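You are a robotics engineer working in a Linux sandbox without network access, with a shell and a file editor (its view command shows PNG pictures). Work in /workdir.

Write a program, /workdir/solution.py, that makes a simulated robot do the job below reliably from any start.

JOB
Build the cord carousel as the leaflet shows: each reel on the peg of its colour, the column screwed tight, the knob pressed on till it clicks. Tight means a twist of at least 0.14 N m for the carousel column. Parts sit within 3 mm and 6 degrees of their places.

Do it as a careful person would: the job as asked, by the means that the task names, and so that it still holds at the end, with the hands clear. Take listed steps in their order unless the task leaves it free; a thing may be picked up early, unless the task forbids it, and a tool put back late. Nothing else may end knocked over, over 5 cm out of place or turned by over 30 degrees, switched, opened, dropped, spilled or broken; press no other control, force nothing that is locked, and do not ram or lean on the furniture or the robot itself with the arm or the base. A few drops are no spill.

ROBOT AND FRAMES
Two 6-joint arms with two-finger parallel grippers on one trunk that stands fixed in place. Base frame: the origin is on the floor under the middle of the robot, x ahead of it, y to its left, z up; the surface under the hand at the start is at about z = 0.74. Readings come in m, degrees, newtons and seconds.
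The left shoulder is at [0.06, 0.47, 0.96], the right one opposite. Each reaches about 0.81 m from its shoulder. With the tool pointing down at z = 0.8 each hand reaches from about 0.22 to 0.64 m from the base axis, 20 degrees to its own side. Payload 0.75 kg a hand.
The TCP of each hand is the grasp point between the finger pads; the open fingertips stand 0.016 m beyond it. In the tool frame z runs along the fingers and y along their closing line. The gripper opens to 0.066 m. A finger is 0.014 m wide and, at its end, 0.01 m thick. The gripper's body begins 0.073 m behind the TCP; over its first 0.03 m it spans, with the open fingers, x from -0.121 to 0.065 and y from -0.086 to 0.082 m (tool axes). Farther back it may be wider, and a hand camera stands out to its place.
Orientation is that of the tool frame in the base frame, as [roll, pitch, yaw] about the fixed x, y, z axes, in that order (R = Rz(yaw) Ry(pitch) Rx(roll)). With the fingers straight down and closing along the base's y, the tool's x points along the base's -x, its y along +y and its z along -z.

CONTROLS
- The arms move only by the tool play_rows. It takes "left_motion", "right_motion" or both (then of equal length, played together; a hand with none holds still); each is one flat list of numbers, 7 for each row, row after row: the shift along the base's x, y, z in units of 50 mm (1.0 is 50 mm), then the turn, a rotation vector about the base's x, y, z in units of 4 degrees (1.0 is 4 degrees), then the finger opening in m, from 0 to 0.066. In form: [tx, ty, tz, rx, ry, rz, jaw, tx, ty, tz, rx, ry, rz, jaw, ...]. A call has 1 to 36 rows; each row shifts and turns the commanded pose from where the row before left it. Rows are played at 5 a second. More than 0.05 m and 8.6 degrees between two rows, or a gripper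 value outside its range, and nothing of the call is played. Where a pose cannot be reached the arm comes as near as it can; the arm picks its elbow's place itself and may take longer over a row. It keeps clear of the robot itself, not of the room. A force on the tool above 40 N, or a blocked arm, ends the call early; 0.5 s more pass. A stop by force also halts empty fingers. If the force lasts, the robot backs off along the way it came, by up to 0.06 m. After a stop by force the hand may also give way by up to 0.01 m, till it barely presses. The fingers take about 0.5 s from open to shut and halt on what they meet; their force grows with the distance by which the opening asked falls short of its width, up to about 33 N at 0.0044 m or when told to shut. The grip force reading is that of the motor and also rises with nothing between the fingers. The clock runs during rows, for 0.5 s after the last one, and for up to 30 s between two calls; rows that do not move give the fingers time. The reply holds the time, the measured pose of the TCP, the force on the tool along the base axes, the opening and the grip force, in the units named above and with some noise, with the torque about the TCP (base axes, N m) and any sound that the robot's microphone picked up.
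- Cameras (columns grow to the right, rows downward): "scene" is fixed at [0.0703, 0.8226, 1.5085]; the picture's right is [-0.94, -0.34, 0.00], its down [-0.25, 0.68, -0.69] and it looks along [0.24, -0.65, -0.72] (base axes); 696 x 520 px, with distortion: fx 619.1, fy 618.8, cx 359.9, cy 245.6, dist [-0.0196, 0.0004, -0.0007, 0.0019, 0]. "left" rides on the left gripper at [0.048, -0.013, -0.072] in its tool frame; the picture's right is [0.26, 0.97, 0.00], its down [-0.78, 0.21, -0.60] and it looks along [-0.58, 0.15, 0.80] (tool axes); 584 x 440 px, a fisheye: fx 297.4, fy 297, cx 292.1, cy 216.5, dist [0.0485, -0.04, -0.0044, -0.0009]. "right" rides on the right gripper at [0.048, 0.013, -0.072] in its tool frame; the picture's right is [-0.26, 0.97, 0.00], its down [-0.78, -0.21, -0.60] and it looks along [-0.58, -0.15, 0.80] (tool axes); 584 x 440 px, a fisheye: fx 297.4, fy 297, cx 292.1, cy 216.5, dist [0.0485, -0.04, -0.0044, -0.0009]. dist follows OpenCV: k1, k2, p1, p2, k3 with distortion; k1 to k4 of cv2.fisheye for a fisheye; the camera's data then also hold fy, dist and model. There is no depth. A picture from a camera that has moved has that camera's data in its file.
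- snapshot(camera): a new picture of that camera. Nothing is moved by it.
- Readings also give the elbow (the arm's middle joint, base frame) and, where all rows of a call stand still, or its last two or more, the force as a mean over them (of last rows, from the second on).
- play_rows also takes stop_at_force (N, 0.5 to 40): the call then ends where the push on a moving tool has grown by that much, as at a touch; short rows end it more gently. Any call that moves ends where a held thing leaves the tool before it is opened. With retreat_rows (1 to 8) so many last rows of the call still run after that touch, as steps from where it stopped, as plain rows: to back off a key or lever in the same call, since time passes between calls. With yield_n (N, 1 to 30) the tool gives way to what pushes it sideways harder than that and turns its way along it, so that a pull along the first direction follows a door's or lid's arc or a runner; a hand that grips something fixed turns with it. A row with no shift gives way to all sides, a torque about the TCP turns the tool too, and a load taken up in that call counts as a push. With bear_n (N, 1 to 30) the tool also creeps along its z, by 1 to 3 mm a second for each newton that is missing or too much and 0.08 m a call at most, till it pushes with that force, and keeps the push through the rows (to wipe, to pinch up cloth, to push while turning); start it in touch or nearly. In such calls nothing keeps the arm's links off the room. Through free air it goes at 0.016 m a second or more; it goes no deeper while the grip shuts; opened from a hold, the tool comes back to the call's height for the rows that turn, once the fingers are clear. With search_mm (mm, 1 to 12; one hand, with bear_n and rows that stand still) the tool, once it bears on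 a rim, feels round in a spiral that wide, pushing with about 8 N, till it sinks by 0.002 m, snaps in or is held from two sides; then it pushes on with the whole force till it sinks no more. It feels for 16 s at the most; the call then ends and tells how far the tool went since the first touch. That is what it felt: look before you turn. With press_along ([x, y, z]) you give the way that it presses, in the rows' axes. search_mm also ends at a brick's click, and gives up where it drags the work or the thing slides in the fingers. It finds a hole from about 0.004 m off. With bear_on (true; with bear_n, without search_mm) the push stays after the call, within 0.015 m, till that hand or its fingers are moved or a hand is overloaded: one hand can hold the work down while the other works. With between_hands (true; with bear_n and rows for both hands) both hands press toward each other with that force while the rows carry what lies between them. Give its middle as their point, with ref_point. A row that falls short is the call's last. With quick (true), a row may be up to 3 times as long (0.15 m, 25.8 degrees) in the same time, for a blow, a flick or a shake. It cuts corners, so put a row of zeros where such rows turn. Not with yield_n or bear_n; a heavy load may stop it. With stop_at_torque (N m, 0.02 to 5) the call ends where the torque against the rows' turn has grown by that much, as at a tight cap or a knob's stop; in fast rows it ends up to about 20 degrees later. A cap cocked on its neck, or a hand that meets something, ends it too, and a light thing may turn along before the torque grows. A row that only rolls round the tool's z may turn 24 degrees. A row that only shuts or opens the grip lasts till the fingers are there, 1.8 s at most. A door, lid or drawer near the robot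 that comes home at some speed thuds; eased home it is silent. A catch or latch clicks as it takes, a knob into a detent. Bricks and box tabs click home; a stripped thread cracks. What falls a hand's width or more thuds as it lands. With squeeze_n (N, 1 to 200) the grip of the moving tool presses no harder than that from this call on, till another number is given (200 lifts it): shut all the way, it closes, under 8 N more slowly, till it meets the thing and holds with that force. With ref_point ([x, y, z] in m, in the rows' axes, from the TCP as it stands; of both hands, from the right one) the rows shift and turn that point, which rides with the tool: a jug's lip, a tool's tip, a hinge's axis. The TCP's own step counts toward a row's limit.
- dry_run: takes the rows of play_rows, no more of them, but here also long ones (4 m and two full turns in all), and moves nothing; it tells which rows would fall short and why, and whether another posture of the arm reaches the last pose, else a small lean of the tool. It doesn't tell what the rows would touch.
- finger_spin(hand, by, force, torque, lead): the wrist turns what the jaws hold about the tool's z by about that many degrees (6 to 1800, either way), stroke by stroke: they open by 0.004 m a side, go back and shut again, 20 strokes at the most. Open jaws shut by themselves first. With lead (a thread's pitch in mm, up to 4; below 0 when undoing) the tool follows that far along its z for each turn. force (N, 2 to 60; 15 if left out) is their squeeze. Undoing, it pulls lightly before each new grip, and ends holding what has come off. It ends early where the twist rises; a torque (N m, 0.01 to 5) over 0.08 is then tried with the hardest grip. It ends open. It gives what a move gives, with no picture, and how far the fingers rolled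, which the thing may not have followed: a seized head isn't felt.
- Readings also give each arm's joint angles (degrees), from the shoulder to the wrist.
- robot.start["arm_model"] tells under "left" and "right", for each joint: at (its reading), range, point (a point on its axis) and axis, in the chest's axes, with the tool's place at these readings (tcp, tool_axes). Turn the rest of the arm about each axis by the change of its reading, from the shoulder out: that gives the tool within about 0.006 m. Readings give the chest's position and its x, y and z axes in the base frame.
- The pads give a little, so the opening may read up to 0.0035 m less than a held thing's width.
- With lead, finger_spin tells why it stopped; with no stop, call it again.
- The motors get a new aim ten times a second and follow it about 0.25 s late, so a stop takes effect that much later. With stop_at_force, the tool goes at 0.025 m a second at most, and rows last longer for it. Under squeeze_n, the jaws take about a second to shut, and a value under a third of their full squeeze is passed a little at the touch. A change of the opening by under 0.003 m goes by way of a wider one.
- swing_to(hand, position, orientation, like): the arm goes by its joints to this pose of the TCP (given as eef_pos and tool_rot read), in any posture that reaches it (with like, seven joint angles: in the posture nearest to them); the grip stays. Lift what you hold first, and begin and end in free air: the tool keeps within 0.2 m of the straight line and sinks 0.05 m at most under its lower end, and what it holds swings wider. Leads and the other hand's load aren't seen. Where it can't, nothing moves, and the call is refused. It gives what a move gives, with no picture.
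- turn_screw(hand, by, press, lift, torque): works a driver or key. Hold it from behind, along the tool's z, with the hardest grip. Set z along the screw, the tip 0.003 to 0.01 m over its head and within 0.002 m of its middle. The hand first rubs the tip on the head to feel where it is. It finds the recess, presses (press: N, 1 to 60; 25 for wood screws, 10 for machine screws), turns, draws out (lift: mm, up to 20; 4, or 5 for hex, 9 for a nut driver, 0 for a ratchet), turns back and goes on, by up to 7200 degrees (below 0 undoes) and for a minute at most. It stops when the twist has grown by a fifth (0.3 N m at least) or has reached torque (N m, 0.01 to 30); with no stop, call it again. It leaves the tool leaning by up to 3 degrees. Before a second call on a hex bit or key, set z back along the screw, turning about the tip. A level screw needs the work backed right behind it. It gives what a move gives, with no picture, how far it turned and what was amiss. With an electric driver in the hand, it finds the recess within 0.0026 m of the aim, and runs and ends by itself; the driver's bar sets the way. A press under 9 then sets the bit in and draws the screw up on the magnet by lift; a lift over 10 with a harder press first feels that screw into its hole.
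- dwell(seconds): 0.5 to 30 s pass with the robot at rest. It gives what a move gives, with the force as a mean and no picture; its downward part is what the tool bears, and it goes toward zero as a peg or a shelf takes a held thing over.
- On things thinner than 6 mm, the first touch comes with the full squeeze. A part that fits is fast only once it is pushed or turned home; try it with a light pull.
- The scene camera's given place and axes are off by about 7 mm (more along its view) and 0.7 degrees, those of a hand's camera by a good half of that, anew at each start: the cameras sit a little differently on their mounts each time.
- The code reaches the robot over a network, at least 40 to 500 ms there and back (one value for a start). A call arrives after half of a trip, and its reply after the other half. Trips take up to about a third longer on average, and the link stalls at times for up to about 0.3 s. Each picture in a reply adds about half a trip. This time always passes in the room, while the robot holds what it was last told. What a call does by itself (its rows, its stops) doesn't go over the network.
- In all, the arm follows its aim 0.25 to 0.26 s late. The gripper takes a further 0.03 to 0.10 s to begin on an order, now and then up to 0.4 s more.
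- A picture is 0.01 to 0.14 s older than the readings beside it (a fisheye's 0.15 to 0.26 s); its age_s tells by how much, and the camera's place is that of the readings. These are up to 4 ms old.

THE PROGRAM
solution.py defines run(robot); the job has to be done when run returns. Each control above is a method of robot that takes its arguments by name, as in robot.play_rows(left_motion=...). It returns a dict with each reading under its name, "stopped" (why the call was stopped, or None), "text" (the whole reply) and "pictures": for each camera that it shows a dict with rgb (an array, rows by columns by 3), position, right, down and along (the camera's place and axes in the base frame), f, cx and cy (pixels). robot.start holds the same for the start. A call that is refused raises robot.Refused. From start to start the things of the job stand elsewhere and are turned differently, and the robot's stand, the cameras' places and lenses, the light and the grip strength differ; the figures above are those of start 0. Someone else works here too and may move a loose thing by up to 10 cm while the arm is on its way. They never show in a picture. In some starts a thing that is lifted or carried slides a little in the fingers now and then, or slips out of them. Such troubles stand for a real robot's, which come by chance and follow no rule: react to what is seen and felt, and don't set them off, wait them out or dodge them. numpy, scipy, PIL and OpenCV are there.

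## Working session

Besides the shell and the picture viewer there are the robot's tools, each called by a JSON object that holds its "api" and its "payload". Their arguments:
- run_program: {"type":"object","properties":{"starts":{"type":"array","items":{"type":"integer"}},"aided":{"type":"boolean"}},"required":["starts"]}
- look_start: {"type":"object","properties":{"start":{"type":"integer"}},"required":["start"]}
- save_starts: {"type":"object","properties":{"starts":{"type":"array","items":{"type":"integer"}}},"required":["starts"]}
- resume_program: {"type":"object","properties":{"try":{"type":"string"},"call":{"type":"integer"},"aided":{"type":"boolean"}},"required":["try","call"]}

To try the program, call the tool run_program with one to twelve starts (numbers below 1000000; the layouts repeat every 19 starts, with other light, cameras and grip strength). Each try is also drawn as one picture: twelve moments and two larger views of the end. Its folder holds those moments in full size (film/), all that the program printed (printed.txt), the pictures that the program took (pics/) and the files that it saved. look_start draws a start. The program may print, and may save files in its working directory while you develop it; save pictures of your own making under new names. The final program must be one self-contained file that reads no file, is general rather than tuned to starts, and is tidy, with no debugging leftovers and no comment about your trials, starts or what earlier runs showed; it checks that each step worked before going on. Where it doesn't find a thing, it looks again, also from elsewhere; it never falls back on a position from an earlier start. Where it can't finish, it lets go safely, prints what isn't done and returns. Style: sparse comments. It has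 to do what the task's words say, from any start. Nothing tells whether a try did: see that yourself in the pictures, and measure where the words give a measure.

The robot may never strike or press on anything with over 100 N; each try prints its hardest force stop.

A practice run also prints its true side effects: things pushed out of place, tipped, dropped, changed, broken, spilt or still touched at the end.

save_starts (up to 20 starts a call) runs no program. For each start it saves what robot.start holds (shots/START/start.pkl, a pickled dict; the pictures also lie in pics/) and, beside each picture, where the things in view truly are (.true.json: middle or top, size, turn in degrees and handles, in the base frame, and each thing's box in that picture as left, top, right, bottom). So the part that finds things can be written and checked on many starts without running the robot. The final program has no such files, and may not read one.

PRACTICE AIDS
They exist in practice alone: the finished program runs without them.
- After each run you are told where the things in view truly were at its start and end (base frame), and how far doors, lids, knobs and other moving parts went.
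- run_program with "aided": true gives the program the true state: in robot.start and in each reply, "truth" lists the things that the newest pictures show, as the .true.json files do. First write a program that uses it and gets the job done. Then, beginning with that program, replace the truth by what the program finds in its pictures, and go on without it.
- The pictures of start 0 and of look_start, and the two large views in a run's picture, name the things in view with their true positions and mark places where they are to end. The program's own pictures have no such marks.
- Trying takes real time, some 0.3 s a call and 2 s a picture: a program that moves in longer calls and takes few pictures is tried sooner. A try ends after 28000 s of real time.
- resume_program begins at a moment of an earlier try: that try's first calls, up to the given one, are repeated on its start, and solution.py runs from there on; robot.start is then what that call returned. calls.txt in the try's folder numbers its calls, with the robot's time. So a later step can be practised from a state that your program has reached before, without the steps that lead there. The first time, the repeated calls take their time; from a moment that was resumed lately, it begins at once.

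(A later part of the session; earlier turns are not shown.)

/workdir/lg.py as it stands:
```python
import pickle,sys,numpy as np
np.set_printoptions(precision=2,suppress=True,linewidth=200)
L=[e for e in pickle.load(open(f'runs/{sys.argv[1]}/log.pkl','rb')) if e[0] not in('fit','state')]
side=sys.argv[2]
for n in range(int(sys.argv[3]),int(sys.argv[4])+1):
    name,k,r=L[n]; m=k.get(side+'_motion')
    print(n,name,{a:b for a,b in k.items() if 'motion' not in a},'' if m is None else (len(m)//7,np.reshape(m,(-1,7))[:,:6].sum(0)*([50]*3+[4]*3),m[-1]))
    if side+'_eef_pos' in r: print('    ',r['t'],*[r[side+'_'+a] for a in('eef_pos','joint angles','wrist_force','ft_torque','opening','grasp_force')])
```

```bash
cd /workdir; cat src/e_plan.py; ls runs/025_start123 runs/025_start123/pics | head -30
```

```text
# ---------------------------------------------------------------- planning

# Width at the grip, lowest point of the fingers over the part's underside, grip point along the tool's z.
GRIPS = {"ring": (0.036, 0.0015, 0.011), "large": (0.028, 0.0095, 0.011), "small": (0.028, 0.0095, 0.011),
         "reel": (0.049, 0.016, 0.004), "column": (0.012, 0.059, 0.004), "knob": (0.033, 0.014, 0.004)}
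WIDE, LOOSE = 0.017, 0.01
TILTS = (0, 8, 16, 23, 30, 36, 42, 47, 52, -10, -20, -34, -42)
# The gripper's rail, the housing on its far side, the camera and the wrist, as balls in the tool frame.
BODY = np.array([(x, y, z, 10) for x in range(-32, 21, 13) for y in range(-77, 78, 14) for z in (-82, -96)]
                + [(x, y, z, 15) for x in range(-108, -40, 15) for y in (-14, 0, 14) for z in (-105, -125)]
                + [(54, y, -80, 16) for y in (-13, 0, 13)] + [(38, 0, -92, 16)]
                + [(0, 0, z, 42) for z in range(-125, -201, -25)]) / 1000
POSTS = {kind: [(r, z) for r, z in shape if r > 0 and (shape >= (r, z)).all(1).sum() == 1] for kind, shape in SHAPE.items()}


def grasp(part, heading, tilt):
    """The tool's pose that holds a part, with heading and tilt as if the part were stood up the shortest way."""
    _, low, deep = GRIPS[part.kind]
    R, B = tool(heading, tilt), swing(UP, part.R[:, 2])
    return part.p + B @ ((low - (0.016 - deep) * R[2, 2] + 0.007 * abs(R[2, 0])) * UP - R @ [0.0015, 0, deep]), B @ R


def backed(kind, p, R, by=0.014):
    """The tool drawn back from a grasp till its fingertips are that far above the part."""
    way = UP - R[:, 2]
    return p + way / way[2] * (SHAPE[kind][:, 1].max() - GRIPS[kind][1] + by), R


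def tool_balls(jaw):
    fingers = [(x, side * (jaw / 2 + y), z, 0) for z, x0, x1, y0, y1 in FINGER
               for x in np.linspace(x0, x1, 3) for y in (y0, y1) for side in (-1, 1)]
    return np.vstack([fingers, BODY])


def part_balls(part):
    """A held part as balls in its own frame."""
    a = np.radians(np.arange(0, 360, 10 if part.radius > 0.05 else 45))
    return np.vstack([np.c_[r * np.cos(a), r * np.sin(a), 0 * a + z, 0 * a]
                      for r in np.arange(SHAPE[part.kind][:2, 0].max(), 0, -0.02) for z in (0, min(part.height, 0.034))])


class Room:
    """What the arms keep clear of: the parts as round posts, and the leaflet that leans back behind them."""

    def __init__(self, parts, wall, floor=TABLE, target=None):
        rows, self.leaning, self.wall = [(0, 0, 0, 1)], [], wall
        for part in parts:
            if part.lean() < 3:
                rows += [(*p[:2], r, p[2] + z) for kind, p in part.pieces() for r, z in POSTS[kind]]
            else:
                low = GRIPS[part.kind][1] if part is target else 0
                posts = [(*((p - part.p) @ part.R)[:2], r, z) for kind, p in part.pieces() for r, z in POSTS[kind] if z > low]
                self.leaning.append((part.p, part.R, np.array(posts)))
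        self.posts = np.array([row for row in rows if row[3] > floor])

    def gap(self, hand, p, R, balls):
        def distance(c, posts, bottom):
            out = np.hypot(c[:, :1] - posts[:, 0], c[:, 1:2] - posts[:, 1]) - posts[:, 2]
            over = np.maximum(c[:, 2:] - posts[:, 3], bottom - c[:, 2:])
            return np.where((out > 0) & (over > 0), np.hypot(out, over), np.maximum(out, over)).min(1, initial=1)

        wrist = p - HAND * R[:, 2]
        forearm = wrist + np.outer([0.15, 0.3], hand.elbow(hand.joints(p, R)) - wrist)
        c, r = np.vstack([p + balls[:, :3] @ R.T, forearm]), np.r_[balls[:, 3], 0.035, 0.035]
        gaps = [distance(c, self.posts[norm(self.posts[:, :2] - p[:2], axis=1) < 0.3], 0), c[:, 2] - TABLE + (r == 0),
                np.maximum((self.wall - c[:, 0]) * 0.89 + (c[:, 2] - TABLE) * 0.45, c[:, 2] - TABLE - 0.28)]
        gaps += [distance((c - origin) @ axes, posts, 0) for origin, axes, posts in self.leaning]
        return (np.min(gaps, 0) - r).min()


def awkwardness(hand, p, R):
    """The cost of the tool's lean and of its heading beyond the arm's own."""
    lean, beyond = np.degrees(np.arccos(np.clip(-R[2, 2], -1, 1))), wrap(bearing(R[:, 1]) - 90 - hand.heading(p))
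    return (lean / 20) ** 2 + (beyond / 70) ** 2 if lean < 59 and abs(beyond) < 125 else np.inf


def best_stance(hand, part, poses, room, spare, rise):
    """The cheapest of these poses in which the hand can be on a part and raise it, as (cost, pose), or None."""
    best, balls = (np.inf, None), tool_balls(GRIPS[part.kind][0] + spare)
    for cost, (q, R) in sorted(((awkwardness(hand, *pose), pose) for pose in poses), key=lambda option: option[0]):
        if cost >= best[0]:
            break
        lift = max(0, TABLE + 0.001 - q[2] - (balls[:, :3] @ R[2])[balls[:, 3] == 0].min())
        q = q + lift * UP
        hover = backed(part.kind, q, R)[0]
        slack = min(hand.slack(at, R) for at in (q, hover, q + rise * UP))
        if lift > 0.005 or slack < 0 or hand.berth(q, R, BODY) < 0:
            continue
        gap = min(room.gap(hand, at, R, balls) for at in (q, (q + hover) / 2, hover, q + rise * UP))
        cost += max(0, 1 - slack / 12) ** 2 * 2 + max(0, 0.008 - gap) * 1000
        if gap > 0.004 and cost < best[0]:
            best = cost, (q, R)
    return best if best[1] else None


def stances(hand, part, parts, wall, spare, rise, tilts=TILTS):
    """The best stance at a part for each tilt of the tool against the part's axis."""
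    room = Room(parts, wall, TABLE if part.lean() > 3 else part.p[2] + GRIPS[part.kind][1] - 0.0005, part)
    headings = hand.heading(part.p) + np.arange(-180, 180, 12)
    found = {tilt: best_stance(hand, part, [grasp(part, heading, tilt) for heading in headings], room, spare, rise)
             for tilt in tilts}
    return {tilt: stance for tilt, stance in found.items() if stance}


def pairing(takes, puts):
    """The cheapest cost, hand, tilt and two poses that serve both ends of a move, or None."""
    return min(((takes[hand][tilt][0] + cost, hand, tilt, takes[hand][tilt][1], pose)
                for hand in puts for tilt, (cost, pose) in puts[hand].items() if tilt in takes[hand]),
               key=lambda plan: plan[0], default=None)


def least_cost(hand, p, ways):
    """A quick guess at the cost of a move between p and a place that the hand has these stances for."""
    tilt = np.degrees(np.arcsin(np.clip((norm(p[:2] - hand.shoulder[:2]) - 0.57) / HAND, 0, 1)))
    return min((cost + (t / 20) ** 2 for t, (cost, _) in ways.items() if t >= tilt or tilt == 0), default=np.inf)


def route(hand, goal, room, balls, step):
    """The lowest clear way to a pose: up, round the shoulder (drawn in if need be) and down."""
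    start, best = (hand.p, hand.R), (-np.inf, None)
    ends = [room.gap(hand, *pose, balls) for pose in (start, goal)]
    low = (min if hand.held else max)(start[0][2], goal[0][2])
    for rise, pull in sorted(np.ndindex(20, 5), key=lambda way: way[0] + 2.5 * way[1]):
        tops = []
        for p, R in (start, goal):
            inward = np.clip(norm((p - hand.shoulder)[:2]) - 0.35, 0, 0.04 * pull) * rz(hand.heading(p))[:, 0]
            tops.append((np.r_[p[:2], max(p[2], low + 0.015 * rise)] - inward, R))
        corners, poses, margin = [start, *tops, goal], [], 0
        for k in range(3):
            if k == 1 or norm(corners[k + 1][0] - corners[k][0]) > 1e-4:
                leg = hand.path(corners[k], corners[k + 1], 0.018, k == 1)
                wanted = 0.02 if k == 1 else min(0.02, ends[k // 2] - 0.002)
                if (min(hand.slack(*pose) for pose in leg) < min(-2, hand.slack(*start), hand.slack(*goal)) - 1
                        or k == 1 and min(hand.berth(*pose, BODY) for pose in leg) < min(0, hand.berth(*start, BODY)) - 0.003):
                    margin = -np.inf
                    break
                wants = [min(wanted, *(end - 0.002 + 0.3 * norm(pose[0] - p) for end, (p, _) in zip(ends, (start, goal))))
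                         for pose in leg]
                margin = min(margin, *(room.gap(hand, *pose, balls) - want for pose, want in zip(leg, wants)))
                poses += poses[-1:] + hand.path(corners[k], corners[k + 1], step, k == 1)
        if margin >= 0:
            return poses
        best = max(best, (margin, poses), key=lambda way: way[0])
    if best[0] < -0.012:
        raise Setback("there is no clear way for the arm")
    return best[1]
runs/025_start123:
calls.txt
film
film.png
log.pkl
notes.txt
pics
printed.txt
solution.py

runs/025_start123/pics:
000_left.json
000_left.png
000_right.json
000_right.png
000_scene.json
000_scene.png
006_right.json
006_right.png
009_right.json
009_right.png
011_right.json
011_right.png
014_right.json
014_right.png
016_right.json
016_right.png
019_right.json
019_right.png
021_right.json
```

```bash
cd /workdir; python lg.py 025_start123 right 488 499; echo; python lg.py 025_start131 left 62 80; ls runs/025_start123/pics | grep -E "^(48|49|50|51)" | grep png
```

```text
488 play_rows {} (4, array([ 2.23,  0.88, 38.11,  0.41, -1.25,  0.05]), 0.0)
     956.1 [0.6153, -0.298, 0.783] [16.9, 44.7, 0.0, 78.5, 1.6, 34.2, 1.7] [5.2, 1.5, -8.6] [0.14, -0.14, -0.02] 0.0272 33.1
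489 snapshot {'camera': 'right'} 
490 play_rows {} (36, array([-176.43,  337.5 ,  130.68,   -0.89,    1.55,   36.26]), 0.0)
     965.6 [0.4476, 0.0397, 0.9296] [52.3, 48.5, 0.0, 41.4, 1.7, 67.7, 1.9] [-13.8, -17.6, -5.2] [0.16, -0.15, -0.02] 0.0272 32.9
491 play_rows {} (6, array([ 6.3 ,  8.3 , -0.06, -0.  , -0.01,  0.12]), 0.0)
     967.5 [0.4534, 0.0475, 0.9291] [52.3, 52.6, 0.0, 33.7, 1.7, 71.2, 1.9] [-15.5, -19.8, -5.4] [0.13, -0.16, -0.01] 0.0272 33.1
492 play_rows {} (4, array([  2.88,  -2.98, -19.55,  -0.54,   0.43,  -0.43]), 0.0)
     968.9 [0.4562, 0.0474, 0.9158] [52.1, 53.5, 0.0, 34.5, 1.7, 69.9, 2.0] [-0.3, -0.6, 1.6] [-0.2, 0.09, 0.01] 0.0272 33.6
493 snapshot {'camera': 'right'} 
494 play_rows {} (2, array([ 0.9 ,  0.82, 28.55,  2.12, -1.78,  0.16]), 0.0)
     970.9 [0.4563, 0.0476, 0.91] [52.1, 53.3, 0.0, 36.2, 1.7, 68.2, 2.0] [8.6, 10.5, 1.5] [-0.16, 0.12, 0.0] 0.0272 32.6
495 swing_to {'hand': 'right', 'position': [0.45871618761166133, 0.04867418113803136, 0.9353447443060453], 'orientation': [177.54352009747268, 24.407922072552317, -130.82104038830724]} 
     971.8 [0.4562, 0.0474, 0.9099] [52.1, 53.2, 0.0, 36.2, 1.7, 68.3, 2.0] [10.5, 14.1, -2.2] [-0.02, 0.15, -0.01] 0.0272 32.9
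496 play_rows {} (4, array([0., 0., 0., 0., 0., 0.]), 0.038)
     973.5 [0.4554, 0.0463, 0.9101] [52.1, 53.2, 0.0, 36.3, 1.6, 68.7, 2.0] [-3.7, -4.6, -5.1] [0.23, -0.08, -0.01] 0.0386 0.1
497 play_rows {} (5, array([-5.37, -6.45, 45.69,  0.74, -0.6 ,  0.13]), 0.038)
     975.2 [0.4516, 0.0404, 0.9481] [52.1, 50.5, 0.0, 34.1, 1.3, 73.3, 2.0] [4.1, 6.3, -4.3] [0.22, -0.07, -0.02] 0.0386 0.0
498 snapshot {'camera': 'right'} 
499 play_rows {} (20, array([-40.42, -35.69,  36.92,  -3.03,   2.45,   0.56]), 0.066)
     980.2 [0.4111, 0.0053, 1.0071] [53.1, 35.7, 0.0, 49.4, 1.3, 74.8, 2.7] [-8.3, -10.8, -3.6] [-0.14, -0.01, -0.02] 0.0663 0.1

62 snapshot {'camera': 'left'} 
63 play_rows {} (2, array([-1.43,  0.3 , -3.06,  0.08, -0.12, -0.16]), 0.0)
     155.1 [0.4865, 0.0159, 0.8299] [42.1, 44.1, 0.0, 74.2, 29.1, 32.0, -52.3] [-1.1, 2.1, 1.4] [0.06, -0.08, -0.01] 0.0346 33.5
64 play_rows {} (2, array([-0.79,  0.92, -1.23,  0.43,  0.25,  0.1 ]), 0.0)
     156.2 [0.4853, 0.0169, 0.8272] [42.2, 44.1, 0.0, 74.6, 28.5, 31.8, -51.4] [1.9, -0.9, 2.8] [0.07, 0.28, -0.13] 0.0346 33.3
65 play_rows {} (2, array([ 1.4 , -0.35,  1.65, -0.35, -0.04, -0.05]), 0.0)
     157.3 [0.4852, 0.017, 0.827] [42.2, 44.2, 0.0, 74.6, 28.5, 31.8, -51.4] [-4.4, 4.1, 1.2] [-0.09, -0.26, 0.08] 0.0346 32.9
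66 play_rows {} (2, array([ 0.56, -0.34,  1.05, -0.14, -0.03, -0.09]), 0.0)
     158.4 [0.4844, 0.0161, 0.8275] [42.1, 44.2, 0.0, 74.5, 29.2, 32.0, -52.0] [-3.9, 3.2, 2.5] [0.11, 0.06, -0.08] 0.0346 32.7
67 play_rows {} (3, array([ 2.28, -0.6 , -9.96, -0.15, -0.53,  0.19]), 0.0)
     159.7 [0.4863, 0.0164, 0.8176] [42.0, 45.3, 0.0, 74.5, 30.4, 30.8, -53.8] [-4.7, 4.7, 2.5] [0.09, 0.27, -0.08] 0.0346 33.2
68 play_rows {} (3, array([-1.36, -1.75, -9.62, -0.02, -0.03, -0.22]), 0.0)
     161.0 [0.4867, 0.0151, 0.8111] [42.2, 46.1, 0.0, 74.5, 30.8, 29.8, -54.1] [-4.7, 5.4, 3.8] [0.19, 0.21, -0.22] 0.0346 33.5
69 play_rows {} (3, array([-1.01,  1.4 , -8.69,  0.23,  0.25,  0.02]), 0.0)
     162.3 [0.4858, 0.0138, 0.8046] [42.2, 46.8, 0.0, 74.6, 32.3, 29.0, -55.7] [0.8, 0.3, 5.3] [0.16, 0.21, -0.15] 0.0338 33.5
70 play_rows {} (3, array([ 2.38,  1.43, -5.86,  0.3 , -0.46, -0.13]), 0.0)
     163.7 [0.4859, 0.0138, 0.8036] [42.2, 46.9, 0.0, 74.6, 32.3, 28.9, -56.3] [-5.6, 5.7, 10.7] [0.19, 0.3, -0.22] 0.0338 33.3
71 play_rows {'bear_n': 8, 'search_mm': 5, 'press_along': [0, 0, -1]} (3, array([0, 0, 0, 0, 0, 0]), 0)
     180.6 [0.4843, 0.0152, 0.7986] [43.1, 46.1, 0.0, 78.2, 33.4, 22.9, -54.0] [-9.3, 9.2, 13.2] [-0.36, -0.2, 0.16] 0.0335 32.9
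72 swing_to {'hand': 'left', 'position': [0.4893014485792622, 0.01074729700582061, 0.8174782260343264], 'orientation': [173.83279385177178, 39.61831849298399, 107.79866129254975]} 
     181.5 [0.4842, 0.0152, 0.7984] [42.9, 46.1, 0.0, 78.3, 34.3, 23.1, -54.9] [2.8, -2.2, -1.6] [-0.04, -0.05, -0.04] 0.0335 33.1
73 play_rows {} (3, array([  0.7 ,   2.43, -19.04,   2.59,   2.08,  -4.03]), 0.0)
     182.8 [0.4852, 0.0152, 0.7968] [42.1, 47.5, 0.0, 75.0, 33.6, 28.3, -57.1] [-16.5, 15.8, 12.7] [-0.1, -0.2, 0.1] 0.0335 32.9
74 snapshot {'camera': 'left'} 
75 play_rows {} (6, array([ 1.81, -2.6 , 67.44, -1.93, -1.39,  0.38]), 0.0)
     184.9 [0.4833, 0.0172, 0.797] [42.2, 47.3, 0.0, 74.5, 30.7, 29.8, -53.7] [0.9, -0.6, 0.3] [0.01, 0.03, -0.14] 0.0335 33.4
76 swing_to {'hand': 'left', 'position': [0.4884166147605981, 0.012587355137751569, 0.8161716297875764], 'orientation': [175.85882457050036, 36.52440785858294, 105.68781900195042]} 
     185.9 [0.4834, 0.0173, 0.797] [42.2, 47.3, 0.0, 74.5, 30.7, 29.9, -53.6] [-2.8, 2.1, -3.4] [-0.31, -0.29, 0.15] 0.0335 32.7
77 play_rows {} (4, array([0., 0., 0., 0., 0., 0.]), 0.046)
     187.6 [0.4833, 0.0173, 0.7972] [42.2, 47.3, 0.0, 74.5, 30.5, 30.0, -53.5] [-2.1, 1.6, -2.3] [-0.12, -0.22, 0.13] 0.0454 0.1
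78 play_rows {} (5, array([-1.85,  8.03, 30.11, -0.14, -0.29,  0.01]), 0.046)
     189.4 [0.4822, 0.0232, 0.8215] [41.8, 43.8, 0.0, 76.2, 29.6, 31.5, -53.0] [10.3, -8.8, -6.4] [-0.17, -0.18, 0.15] 0.0454 0.1
79 snapshot {'camera': 'left'} 
80 play_rows {} (11, array([-48.72,  33.12,  56.25,  10.86,   7.82,  24.16]), 0.066)
     192.7 [0.4364, 0.0577, 0.8814] [48.4, 31.9, 0.0, 80.8, -3.2, 46.0, 1.2] [6.5, -5.6, -4.2] [-0.26, -0.14, 0.03] 0.0655 0.1
489_left.png
500_left.png
512_left.png
```

```bash
cd /workdir; sed -n 1,300p src/c_see.py
```

```text
# ---------------------------------------------------------------- parts

# Turned profiles as (radius, height) in mm. A third number of 1 marks a corner that shows only
# as an outline, 2 one that does not show.
PROFILES = {
    "foot": [(77.4, 1), (77.4, 12.7), (20, 21.5, 2), (6, 22, 2), (6, 54), (3.9, 56, 2), (3.9, 68.4), (3, 69.3, 1),
             (0, 69.3, 2)],
    "ring": [(18, 0), (18, 10), (6.6, 10)],
    "large": [(96, 0), (96, 8), (14, 8), (14, 24), (6.2, 24)],
    "small": [(90, 0), (90, 8), (14, 8), (14, 24), (6.2, 24)],
    "peg": [(15, 8), (15, 29.6, 1), (13.3, 33.9, 1), (0, 33.9, 2)],
    "reel": [(16.2, 0.2), (24, 1), (23.9, 44.5, 2), (24.5, 44.6), (24.5, 46, 1), (16.2, 46)],
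    "column": [(4.2, 0), (14, 0), (14, 43.5, 2), (18, 50, 1), (18, 56), (6, 56), (6, 92, 1), (4.6, 93.5), (0, 93.5, 2)],
    "knob": [(6.2, 0), (12.6, 0), (12.6, 9.5, 2), (16.6, 17.7, 1), (16.6, 35, 1), (13, 41, 1), (0, 42, 2)],
}
SHAPE = {kind: np.array([c[:2] for c in profile]) / 1000 for kind, profile in PROFILES.items()}
CORNER = {kind: np.array([(*c, 0)[2] for c in profile]) for kind, profile in PROFILES.items()}
PEG_CIRCLE, PLATE = 0.063, 0.008
TIERS = {"large": ("red", "orange", "yellow", "pink", "white"), "small": ("green", "teal", "blue", "purple", "black")}
# Finger sections along the tool's z: z, x from, x to, y from and y to beyond half the opening.
FINGER = np.array([(16, -2, 4, 0, 2), (0, -7, 8, 1, 8), (-20, -15, 12, 3, 17), (-32, -20, 15, 4.5, 22),
                   (-40, -23, 18, 5, 23), (-48, -26, 25, 6, 24), (-58, -30, 25, 7, 25),
                   (-73, -36, 12, 8.5, 27)]) / 1000


class Part:
    """A part: p is the middle of its underside, R's z its axis and, on a turntable, R's x the first peg."""

    def __init__(self, kind, p, R=None, colour=None):
        self.kind, self.colour = kind, colour
        self.p = np.array(p, float)
        self.R = np.eye(3) if R is None else R
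        self.radius, self.height = SHAPE[kind].max(0)
        self.pegs, self.loaded, self.axial = [], set(), []
        self.fitted = self.lost = self.astray = False

    def __str__(self):
        return {"reel": f"{self.colour} reel", "large": "large turntable", "small": "small turntable"}.get(
            self.kind, self.kind)

    def peg(self, k):
        return self.p + self.R @ rz(72 * k) @ [PEG_CIRCLE, 0, 0]

    def pieces(self):
        """The part itself, what is fitted along its axis, and its pegs or the reels on them."""
        return ([(self.kind, self.p)] + [(kind, np.r_[self.p[:2], z]) for kind, z in self.axial]
                + [("reel", self.peg(k) + PLATE * self.R[:, 2]) if k in self.loaded else ("peg", self.peg(k))
                   for k in range(5 * (self.kind in TIERS))])

    def lean(self):
        return np.degrees(np.arccos(np.clip(self.R[2, 2], -1, 1)))

    def middle(self):
        return self.p + self.R[:, 2] * self.height / 2

    def flip(self):
        self.p, self.R = self.p + self.R[:, 2] * self.height, self.R @ rx(180)

    def placed(self, p, R=None):
        """A copy of the part that stands upright at a place, or is astray there in the pose given."""
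        twin = copy(self)
        twin.p, twin.astray = np.array(p, float), R is not None
        twin.R = R if twin.astray else swing(self.R[:, 2], UP) @ self.R
        return twin


def contour(kind, eyes, step):
    """For eyes (n x 3) in a turned piece's frame: points and tangents of its corners and outlines, and which show."""
    shape, (x, y, high) = SHAPE[kind], eyes.T[..., None]
    far, toward = np.hypot(x, y) + 1e-9, np.arctan2(y, x)
    side = np.diff(shape, axis=0)
    normal = np.c_[side[:, 1], -side[:, 0]] / norm(side, axis=1)[:, None]
    rows = []
    for k, (r, z) in enumerate(shape):
        if CORNER[kind][k] < 2:
            a = np.linspace(0, 2 * np.pi, int(np.clip(2 * np.pi * r / step, 10, 140)), endpoint=False)
            faces = sum(n[0] * (far * np.cos(a - toward) - r) + n[1] * (high - z) > 0 for n in normal[max(k - 1, 0):k + 1])
            rows.append(np.broadcast_arrays(r, z, a, 0, 0, 1, faces == 1 if CORNER[kind][k] else faces > 0))
    for (r, z), (dr, dz), n in zip(shape, side, normal):
        count = round(dz / step)
        if n[0] > 0.2 and count:
            t, grazing = (np.arange(count) + 0.5) / count, (r - n[1] / n[0] * (high - z)) / far
            for a in toward + np.multiply.outer([-1, 1], np.arccos(np.clip(grazing, -1, 1))):
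                rows.append(np.broadcast_arrays(r + t * dr, z + t * dz, a, -n[1], n[0], 0, abs(grazing) < 1))
    r, z, a, out, up, around, shows = np.concatenate(rows, axis=2)
    c, s = np.cos(a), np.sin(a)
    return np.stack([r * c, r * s, z], -1), np.stack([out * c - around * s, out * s + around * c, up], -1), shows > 0


def shaded(points, eye, kind):
    """Which points a turned piece hides from the eye, all in the piece's own frame."""
    hidden, ray, skin = np.zeros(len(points), bool), eye - points, 4e-4
    rise = np.where(abs(ray[:, 2]) < 1e-9, 1e-9, ray[:, 2])
    for (r0, z0), (r1, z1) in zip(SHAPE[kind], SHAPE[kind][1:]):
        if z1 - z0 < 2.2 * skin:
            continue
        ends = (np.array([[z0 + skin], [z1 - skin]]) - points[:, 2]) / rise
        first, last = np.maximum(ends.min(0), 0), np.minimum(ends.max(0), 1)
        slope = (r1 - r0) / (z1 - z0)
        r, dr = r0 - skin + slope * (points[:, 2] - z0), slope * rise
        a = (ray[:, :2] ** 2).sum(1) - dr**2
        b = (points[:, :2] * ray[:, :2]).sum(1) - r * dr
        c = (points[:, :2] ** 2).sum(1) - r**2
        t = np.array([first, last, np.clip(-b / np.where(abs(a) < 1e-12, 1e-12, a), first, np.maximum(first, last))])
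        hidden |= (last > first) & ((a * t * t + 2 * b * t + c).min(0) < 0)
    return hidden


# ---------------------------------------------------------------- pictures

def edge_field(image, blur, floor):
    """Twice the angle of each edge as a complex number, of length near 1 on any clear edge."""
    image = cv2.GaussianBlur(image, (0, 0), blur)
    gx, gy = cv2.Sobel(image, -1, 1, 0, scale=1 / 8), cv2.Sobel(image, -1, 0, 1, scale=1 / 8)
    xx, yy, xy = (cv2.transform(product, np.ones((1, 3))) for product in (gx * gx, gy * gy, gx * gy))
    return ((xx - yy + 2j * xy) / (xx + yy + floor)).astype(np.complex64)


class View:
    """A picture of a hand's fisheye camera."""

    def __init__(self, hand, picture):
        self.hand, self.opening = hand, hand.opening
        self.image = picture["rgb"].astype(np.float32)
        self.f, self.c = np.array([picture["f"], picture["fy"]]), np.array([picture["cx"], picture["cy"]])
        self.k = np.array(picture["dist"])
        R = camera_axes(picture) @ hand.mount[1].T
        self.q = hand.inverse(picture["position"] - R @ hand.mount[0], R)
        self.fix = np.zeros(6)
        self.fields = {}
        self.place()
        self.mask()

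    def place(self):
        p, R = self.hand.camera(self.q)
        self.p, self.R = p + self.fix[:3] / 1000, turn(self.fix[3:]) @ R

    def mask(self, margin=5):
        """Marks the pixels clear of the fingers and of the lens's rim."""
        p, R = self.hand.lens()
        clear = np.zeros(self.image.shape[:2], np.uint8)
        cv2.circle(clear, self.c.astype(int).tolist(), 303, 1, -1)
        for side in (-1, 1):
            rims = [self.pixels((np.array([(x, side * (self.opening / 2 + y), z) for x in np.linspace(x0, x1, 4)
                                           for y in (y0, y1)]) - p) @ R) for z, x0, x1, y0, y1 in FINGER]
            for a, b in zip(rims, rims[1:]):
                cv2.fillConvexPoly(clear, cv2.convexHull(np.vstack([a, b]).astype(np.int32)), 0)
        disc = cv2.getStructuringElement(cv2.MORPH_ELLIPSE, (2 * margin + 1,) * 2)
        self.clear = cv2.erode(clear, disc, borderType=cv2.BORDER_CONSTANT, borderValue=0) > 0
        self.fields = {}

    def pixels(self, X):
        off = np.hypot(X[..., 0], X[..., 1]) + 1e-12
        t = np.arctan2(off, X[..., 2])
        t2, k = np.minimum(t, 1.2) ** 2, self.k
        return X[..., :2] * (t * (1 + t2 * (k[0] + t2 * (k[1] + t2 * (k[2] + t2 * k[3])))) / off)[..., None] * self.f + self.c

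    def project(self, points):
        return self.pixels((points - self.p) @ self.R)

    def at(self, layer, uv):
        return layer[np.clip(uv[..., 1] + 0.5, 0, len(layer) - 1).astype(int),
                     np.clip(uv[..., 0] + 0.5, 0, layer.shape[1] - 1).astype(int)]

    def field(self, blur):
        if blur not in self.fields:
            self.fields[blur] = edge_field(self.image, blur, 40 / blur) * self.clear
        return self.fields[blur]

    def sees(self, points, parts):
        """Which points are in the clear of the picture and not behind a part."""
        seen = self.at(self.clear, self.project(points))
        rays = (points - self.p) / norm(points - self.p, axis=1)[:, None]
        for part in parts:
            for kind, p in part.pieces():
                r, h = SHAPE[kind].max(0)
                middle = p + part.R[:, 2] * h / 2 - self.p
                near = seen & (middle @ middle - (rays @ middle) ** 2 < r * r + h * h / 4)
                if near.any():
                    seen[near] = ~shaded((points[near] - p) @ part.R, (self.p - p) @ part.R, kind)
        return seen

    def outline(self, parts, scene, spacing=4):
        """The parts' edges that should show: points, pixels, normals and the index of the part."""
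        rows = [np.zeros((0, 7))]
        for index, part in enumerate(parts):
            for kind, p in part.pieces():
                if norm(p - self.p) < 0.6:
                    points, along, shows = contour(kind, [self.p - p] @ part.R, spacing * norm(p - self.p) / self.f[0])
                    rows.append(np.c_[p + points[shows] @ part.R.T, along[shows] @ part.R.T, np.full(shows.sum(), index)])
        rows = np.vstack(rows)
        rows = rows[self.sees(rows[:, :3], scene)]
        uv = self.project(rows[:, :3])
        along = self.project(rows[:, :3] + 1e-4 * rows[:, 3:6]) - uv
        return rows[:, :3], uv, along[:, ::-1] * [1, -1] / norm(along, axis=1)[:, None], rows[:, 6].astype(int)

    def edges(self, uv, normals, reach):
        """How far along each normal the likeliest edge lies, and its contrast."""
        steps = np.arange(-reach - 1.5, reach + 1.6, 0.5)
        line = uv[:, None] + steps[:, None] * normals[:, None]
        across = (normals[:, ::-1] * [-1, 1])[:, None]
        profile = sum(cv2.remap(self.image, (line + k * across).astype(np.float32), None, cv2.INTER_CUBIC,
                                borderMode=cv2.BORDER_REPLICATE) for k in (-1.2, 0, 1.2))
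        slope = norm(profile[:, 4:] + profile[:, 3:-1] - profile[:, 1:-3] - profile[:, :-4], axis=2) / 9
        a, b, c, steps = slope[:, :-2], slope[:, 1:-1], slope[:, 2:], steps[3:-3]
        merit = ((b >= a) & (b >= c)) * np.sqrt(b) * np.exp(-0.5 * (steps / reach) ** 2)
        best = np.arange(len(uv)), merit.argmax(1)
        a, b, c = a[best], b[best], c[best]
        return steps[best[1]] + 0.5 * np.clip(0.5 * (a - c) / np.minimum(a - 2 * b + c, -1e-6), -0.5, 0.5), b * (merit[best] > 0)


def camera_axes(picture):
    u, _, vt = np.linalg.svd(np.array([picture["right"], picture["down"], picture["along"]]).T)
    return u @ vt


def match(views, part, scene):
    """How well the pictures show a part's edges (about 0 for clutter, 1 at best), and on how many points."""
    scores = [np.zeros(0)]
    for view in views:
        _, uv, n, _ = view.outline([part], scene)
        scores.append((view.at(view.field(1.0), uv) * (n[:, 0] - 1j * n[:, 1]) ** 2).real)
    scores = np.concatenate(scores)
    return scores.sum() / (len(scores) + 10), len(scores)


def seek(views, part, scene, spread):
    """Moves a part to where its edges match best. Spread: mm along and degrees about three axes (6 x n)."""
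    lines = [(view, *view.outline([part], scene, 7)) for view in views]
    rng, best = np.random.default_rng(0), np.zeros((1, spread.shape[1]))
    for scale, blur, count in ((1, 2.0, 1200), (0.3, 2.0, 400), (0.15, 1.0, 300), (0.07, 1.0, 200)):
        tries = np.vstack([best, np.resize(best, (count, best.shape[1])) + scale * rng.normal(size=(count, best.shape[1]))])
        x = tries @ spread.T
        turns = Rotation.from_rotvec(x[:, 3:], degrees=True).as_matrix()
        merit = -0.3 * (tries**2).sum(1)
        for view, points, _, n, _ in lines:
            uv = view.project((points - part.p) @ turns.transpose(0, 2, 1) + part.p + x[:, None, :3] / 1000)
            merit = merit + (view.at(view.field(blur), uv) @ (n[:, 0] - 1j * n[:, 1]) ** 2).real
        best = tries[np.argsort(-merit)[:16]]
    x = spread @ best[0]
    part.p, part.R = part.p + x[:3] / 1000, turn(x[3:]) @ part.R


ARM_SPREAD = np.array([1.5, 1.5, 2, 4, 3, 3] + [7] * 3 + [0.4] * 3 + [3] * 3 + [0.4] * 3)
VIEW_SPREAD = np.array([0.25] * 3 + [0.06] * 3)


def adjust(views, parts, scene, spreads, hands=(), reaches=(3, 2, 1.5)):
    """Least squares on edges: moves the parts within their spreads and, if hands are given, calibrates them."""
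    starts = np.cumsum([0] + [s.shape[1] for s in spreads] + [18] * len(hands) + [6] * len(views) * bool(hands))
    blocks = [slice(a, b) for a, b in zip(starts, starts[1:])]
    x = np.zeros(starts[-1])
    for hand, block in zip(hands, blocks[len(parts):]):
        x[block] = hand.errors / ARM_SPREAD
    for reach in reaches:
        H, b = np.eye(len(x)), -x
        for v, view in enumerate(views):
            points, uv, n, index = view.outline(parts, scene)
            if not len(points):
                continue
            offset, contrast = view.edges(uv, n, reach)
            shift = np.stack([((view.project(points + 1e-5 * e) - uv) * n).sum(1) * 100 for e in np.eye(3)], 1)

            def slopes(centre, rows=slice(None)):
                return np.c_[shift[rows], np.radians(np.cross(points[rows] - centre, shift[rows]) * 1000)]

            J = np.zeros((len(uv), len(x)))
            for i in np.unique(index):
                J[index == i, blocks[i]] = slopes(parts[i].p, index == i) @ spreads[i]
            if hands:
                hand = view.hand
                p, R = hand.camera(view.q)
                moved = [hand.camera(view.q, hand.errors + 1e-3 * e) for e in np.diag(ARM_SPREAD)]
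                chain = np.array([[*(a - p) * 1000, *turn_of(A @ R.T)] for a, A in moved]).T * 1000
                J[:, blocks[len(parts) + hands.index(hand)]] = -slopes(view.p) @ chain
                J[:, blocks[len(parts) + len(hands) + v]] = -slopes(view.p) * VIEW_SPREAD
            weight = np.clip((contrast - 4) / 20, 0, 1) / (1 + (4 * offset / reach) ** 2)
            H, b = H + J.T @ (J * weight[:, None]), b + J.T @ (weight * offset)
        step = np.linalg.solve(H, b)
        x = x + step
        for part, spread, block in zip(parts, spreads, blocks):
            d = spread @ step[block]
            part.p, part.R = part.p + d[:3] / 1000, turn(d[3:]) @ part.R
        for hand, block in zip(hands, blocks[len(parts):]):
            hand.errors = x[block] * ARM_SPREAD
        for view, block in zip(views, blocks[len(parts) + len(hands):]):
            view.fix = x[block] * VIEW_SPREAD
            view.place()


def sliding(part, mm, degrees=0):
    """The spread of a part that stands level, or of one that is astray in any pose."""
    if part.astray:
        turns = np.diag([1, 1, part.kind in TIERS]) * np.degrees(mm / 1000 / max(part.radius, 0.03))
        return np.vstack([np.c_[mm * np.eye(3), np.radians(np.cross((part.R @ turns).T, part.p - part.middle())).T * 1000],
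                          np.c_[np.zeros((3, 3)), part.R @ turns]])
    return np.diag([mm, mm, 0, 0, 0, degrees])[:, [0, 1, 5][:2 + (part.kind in TIERS and degrees > 0)]]
```

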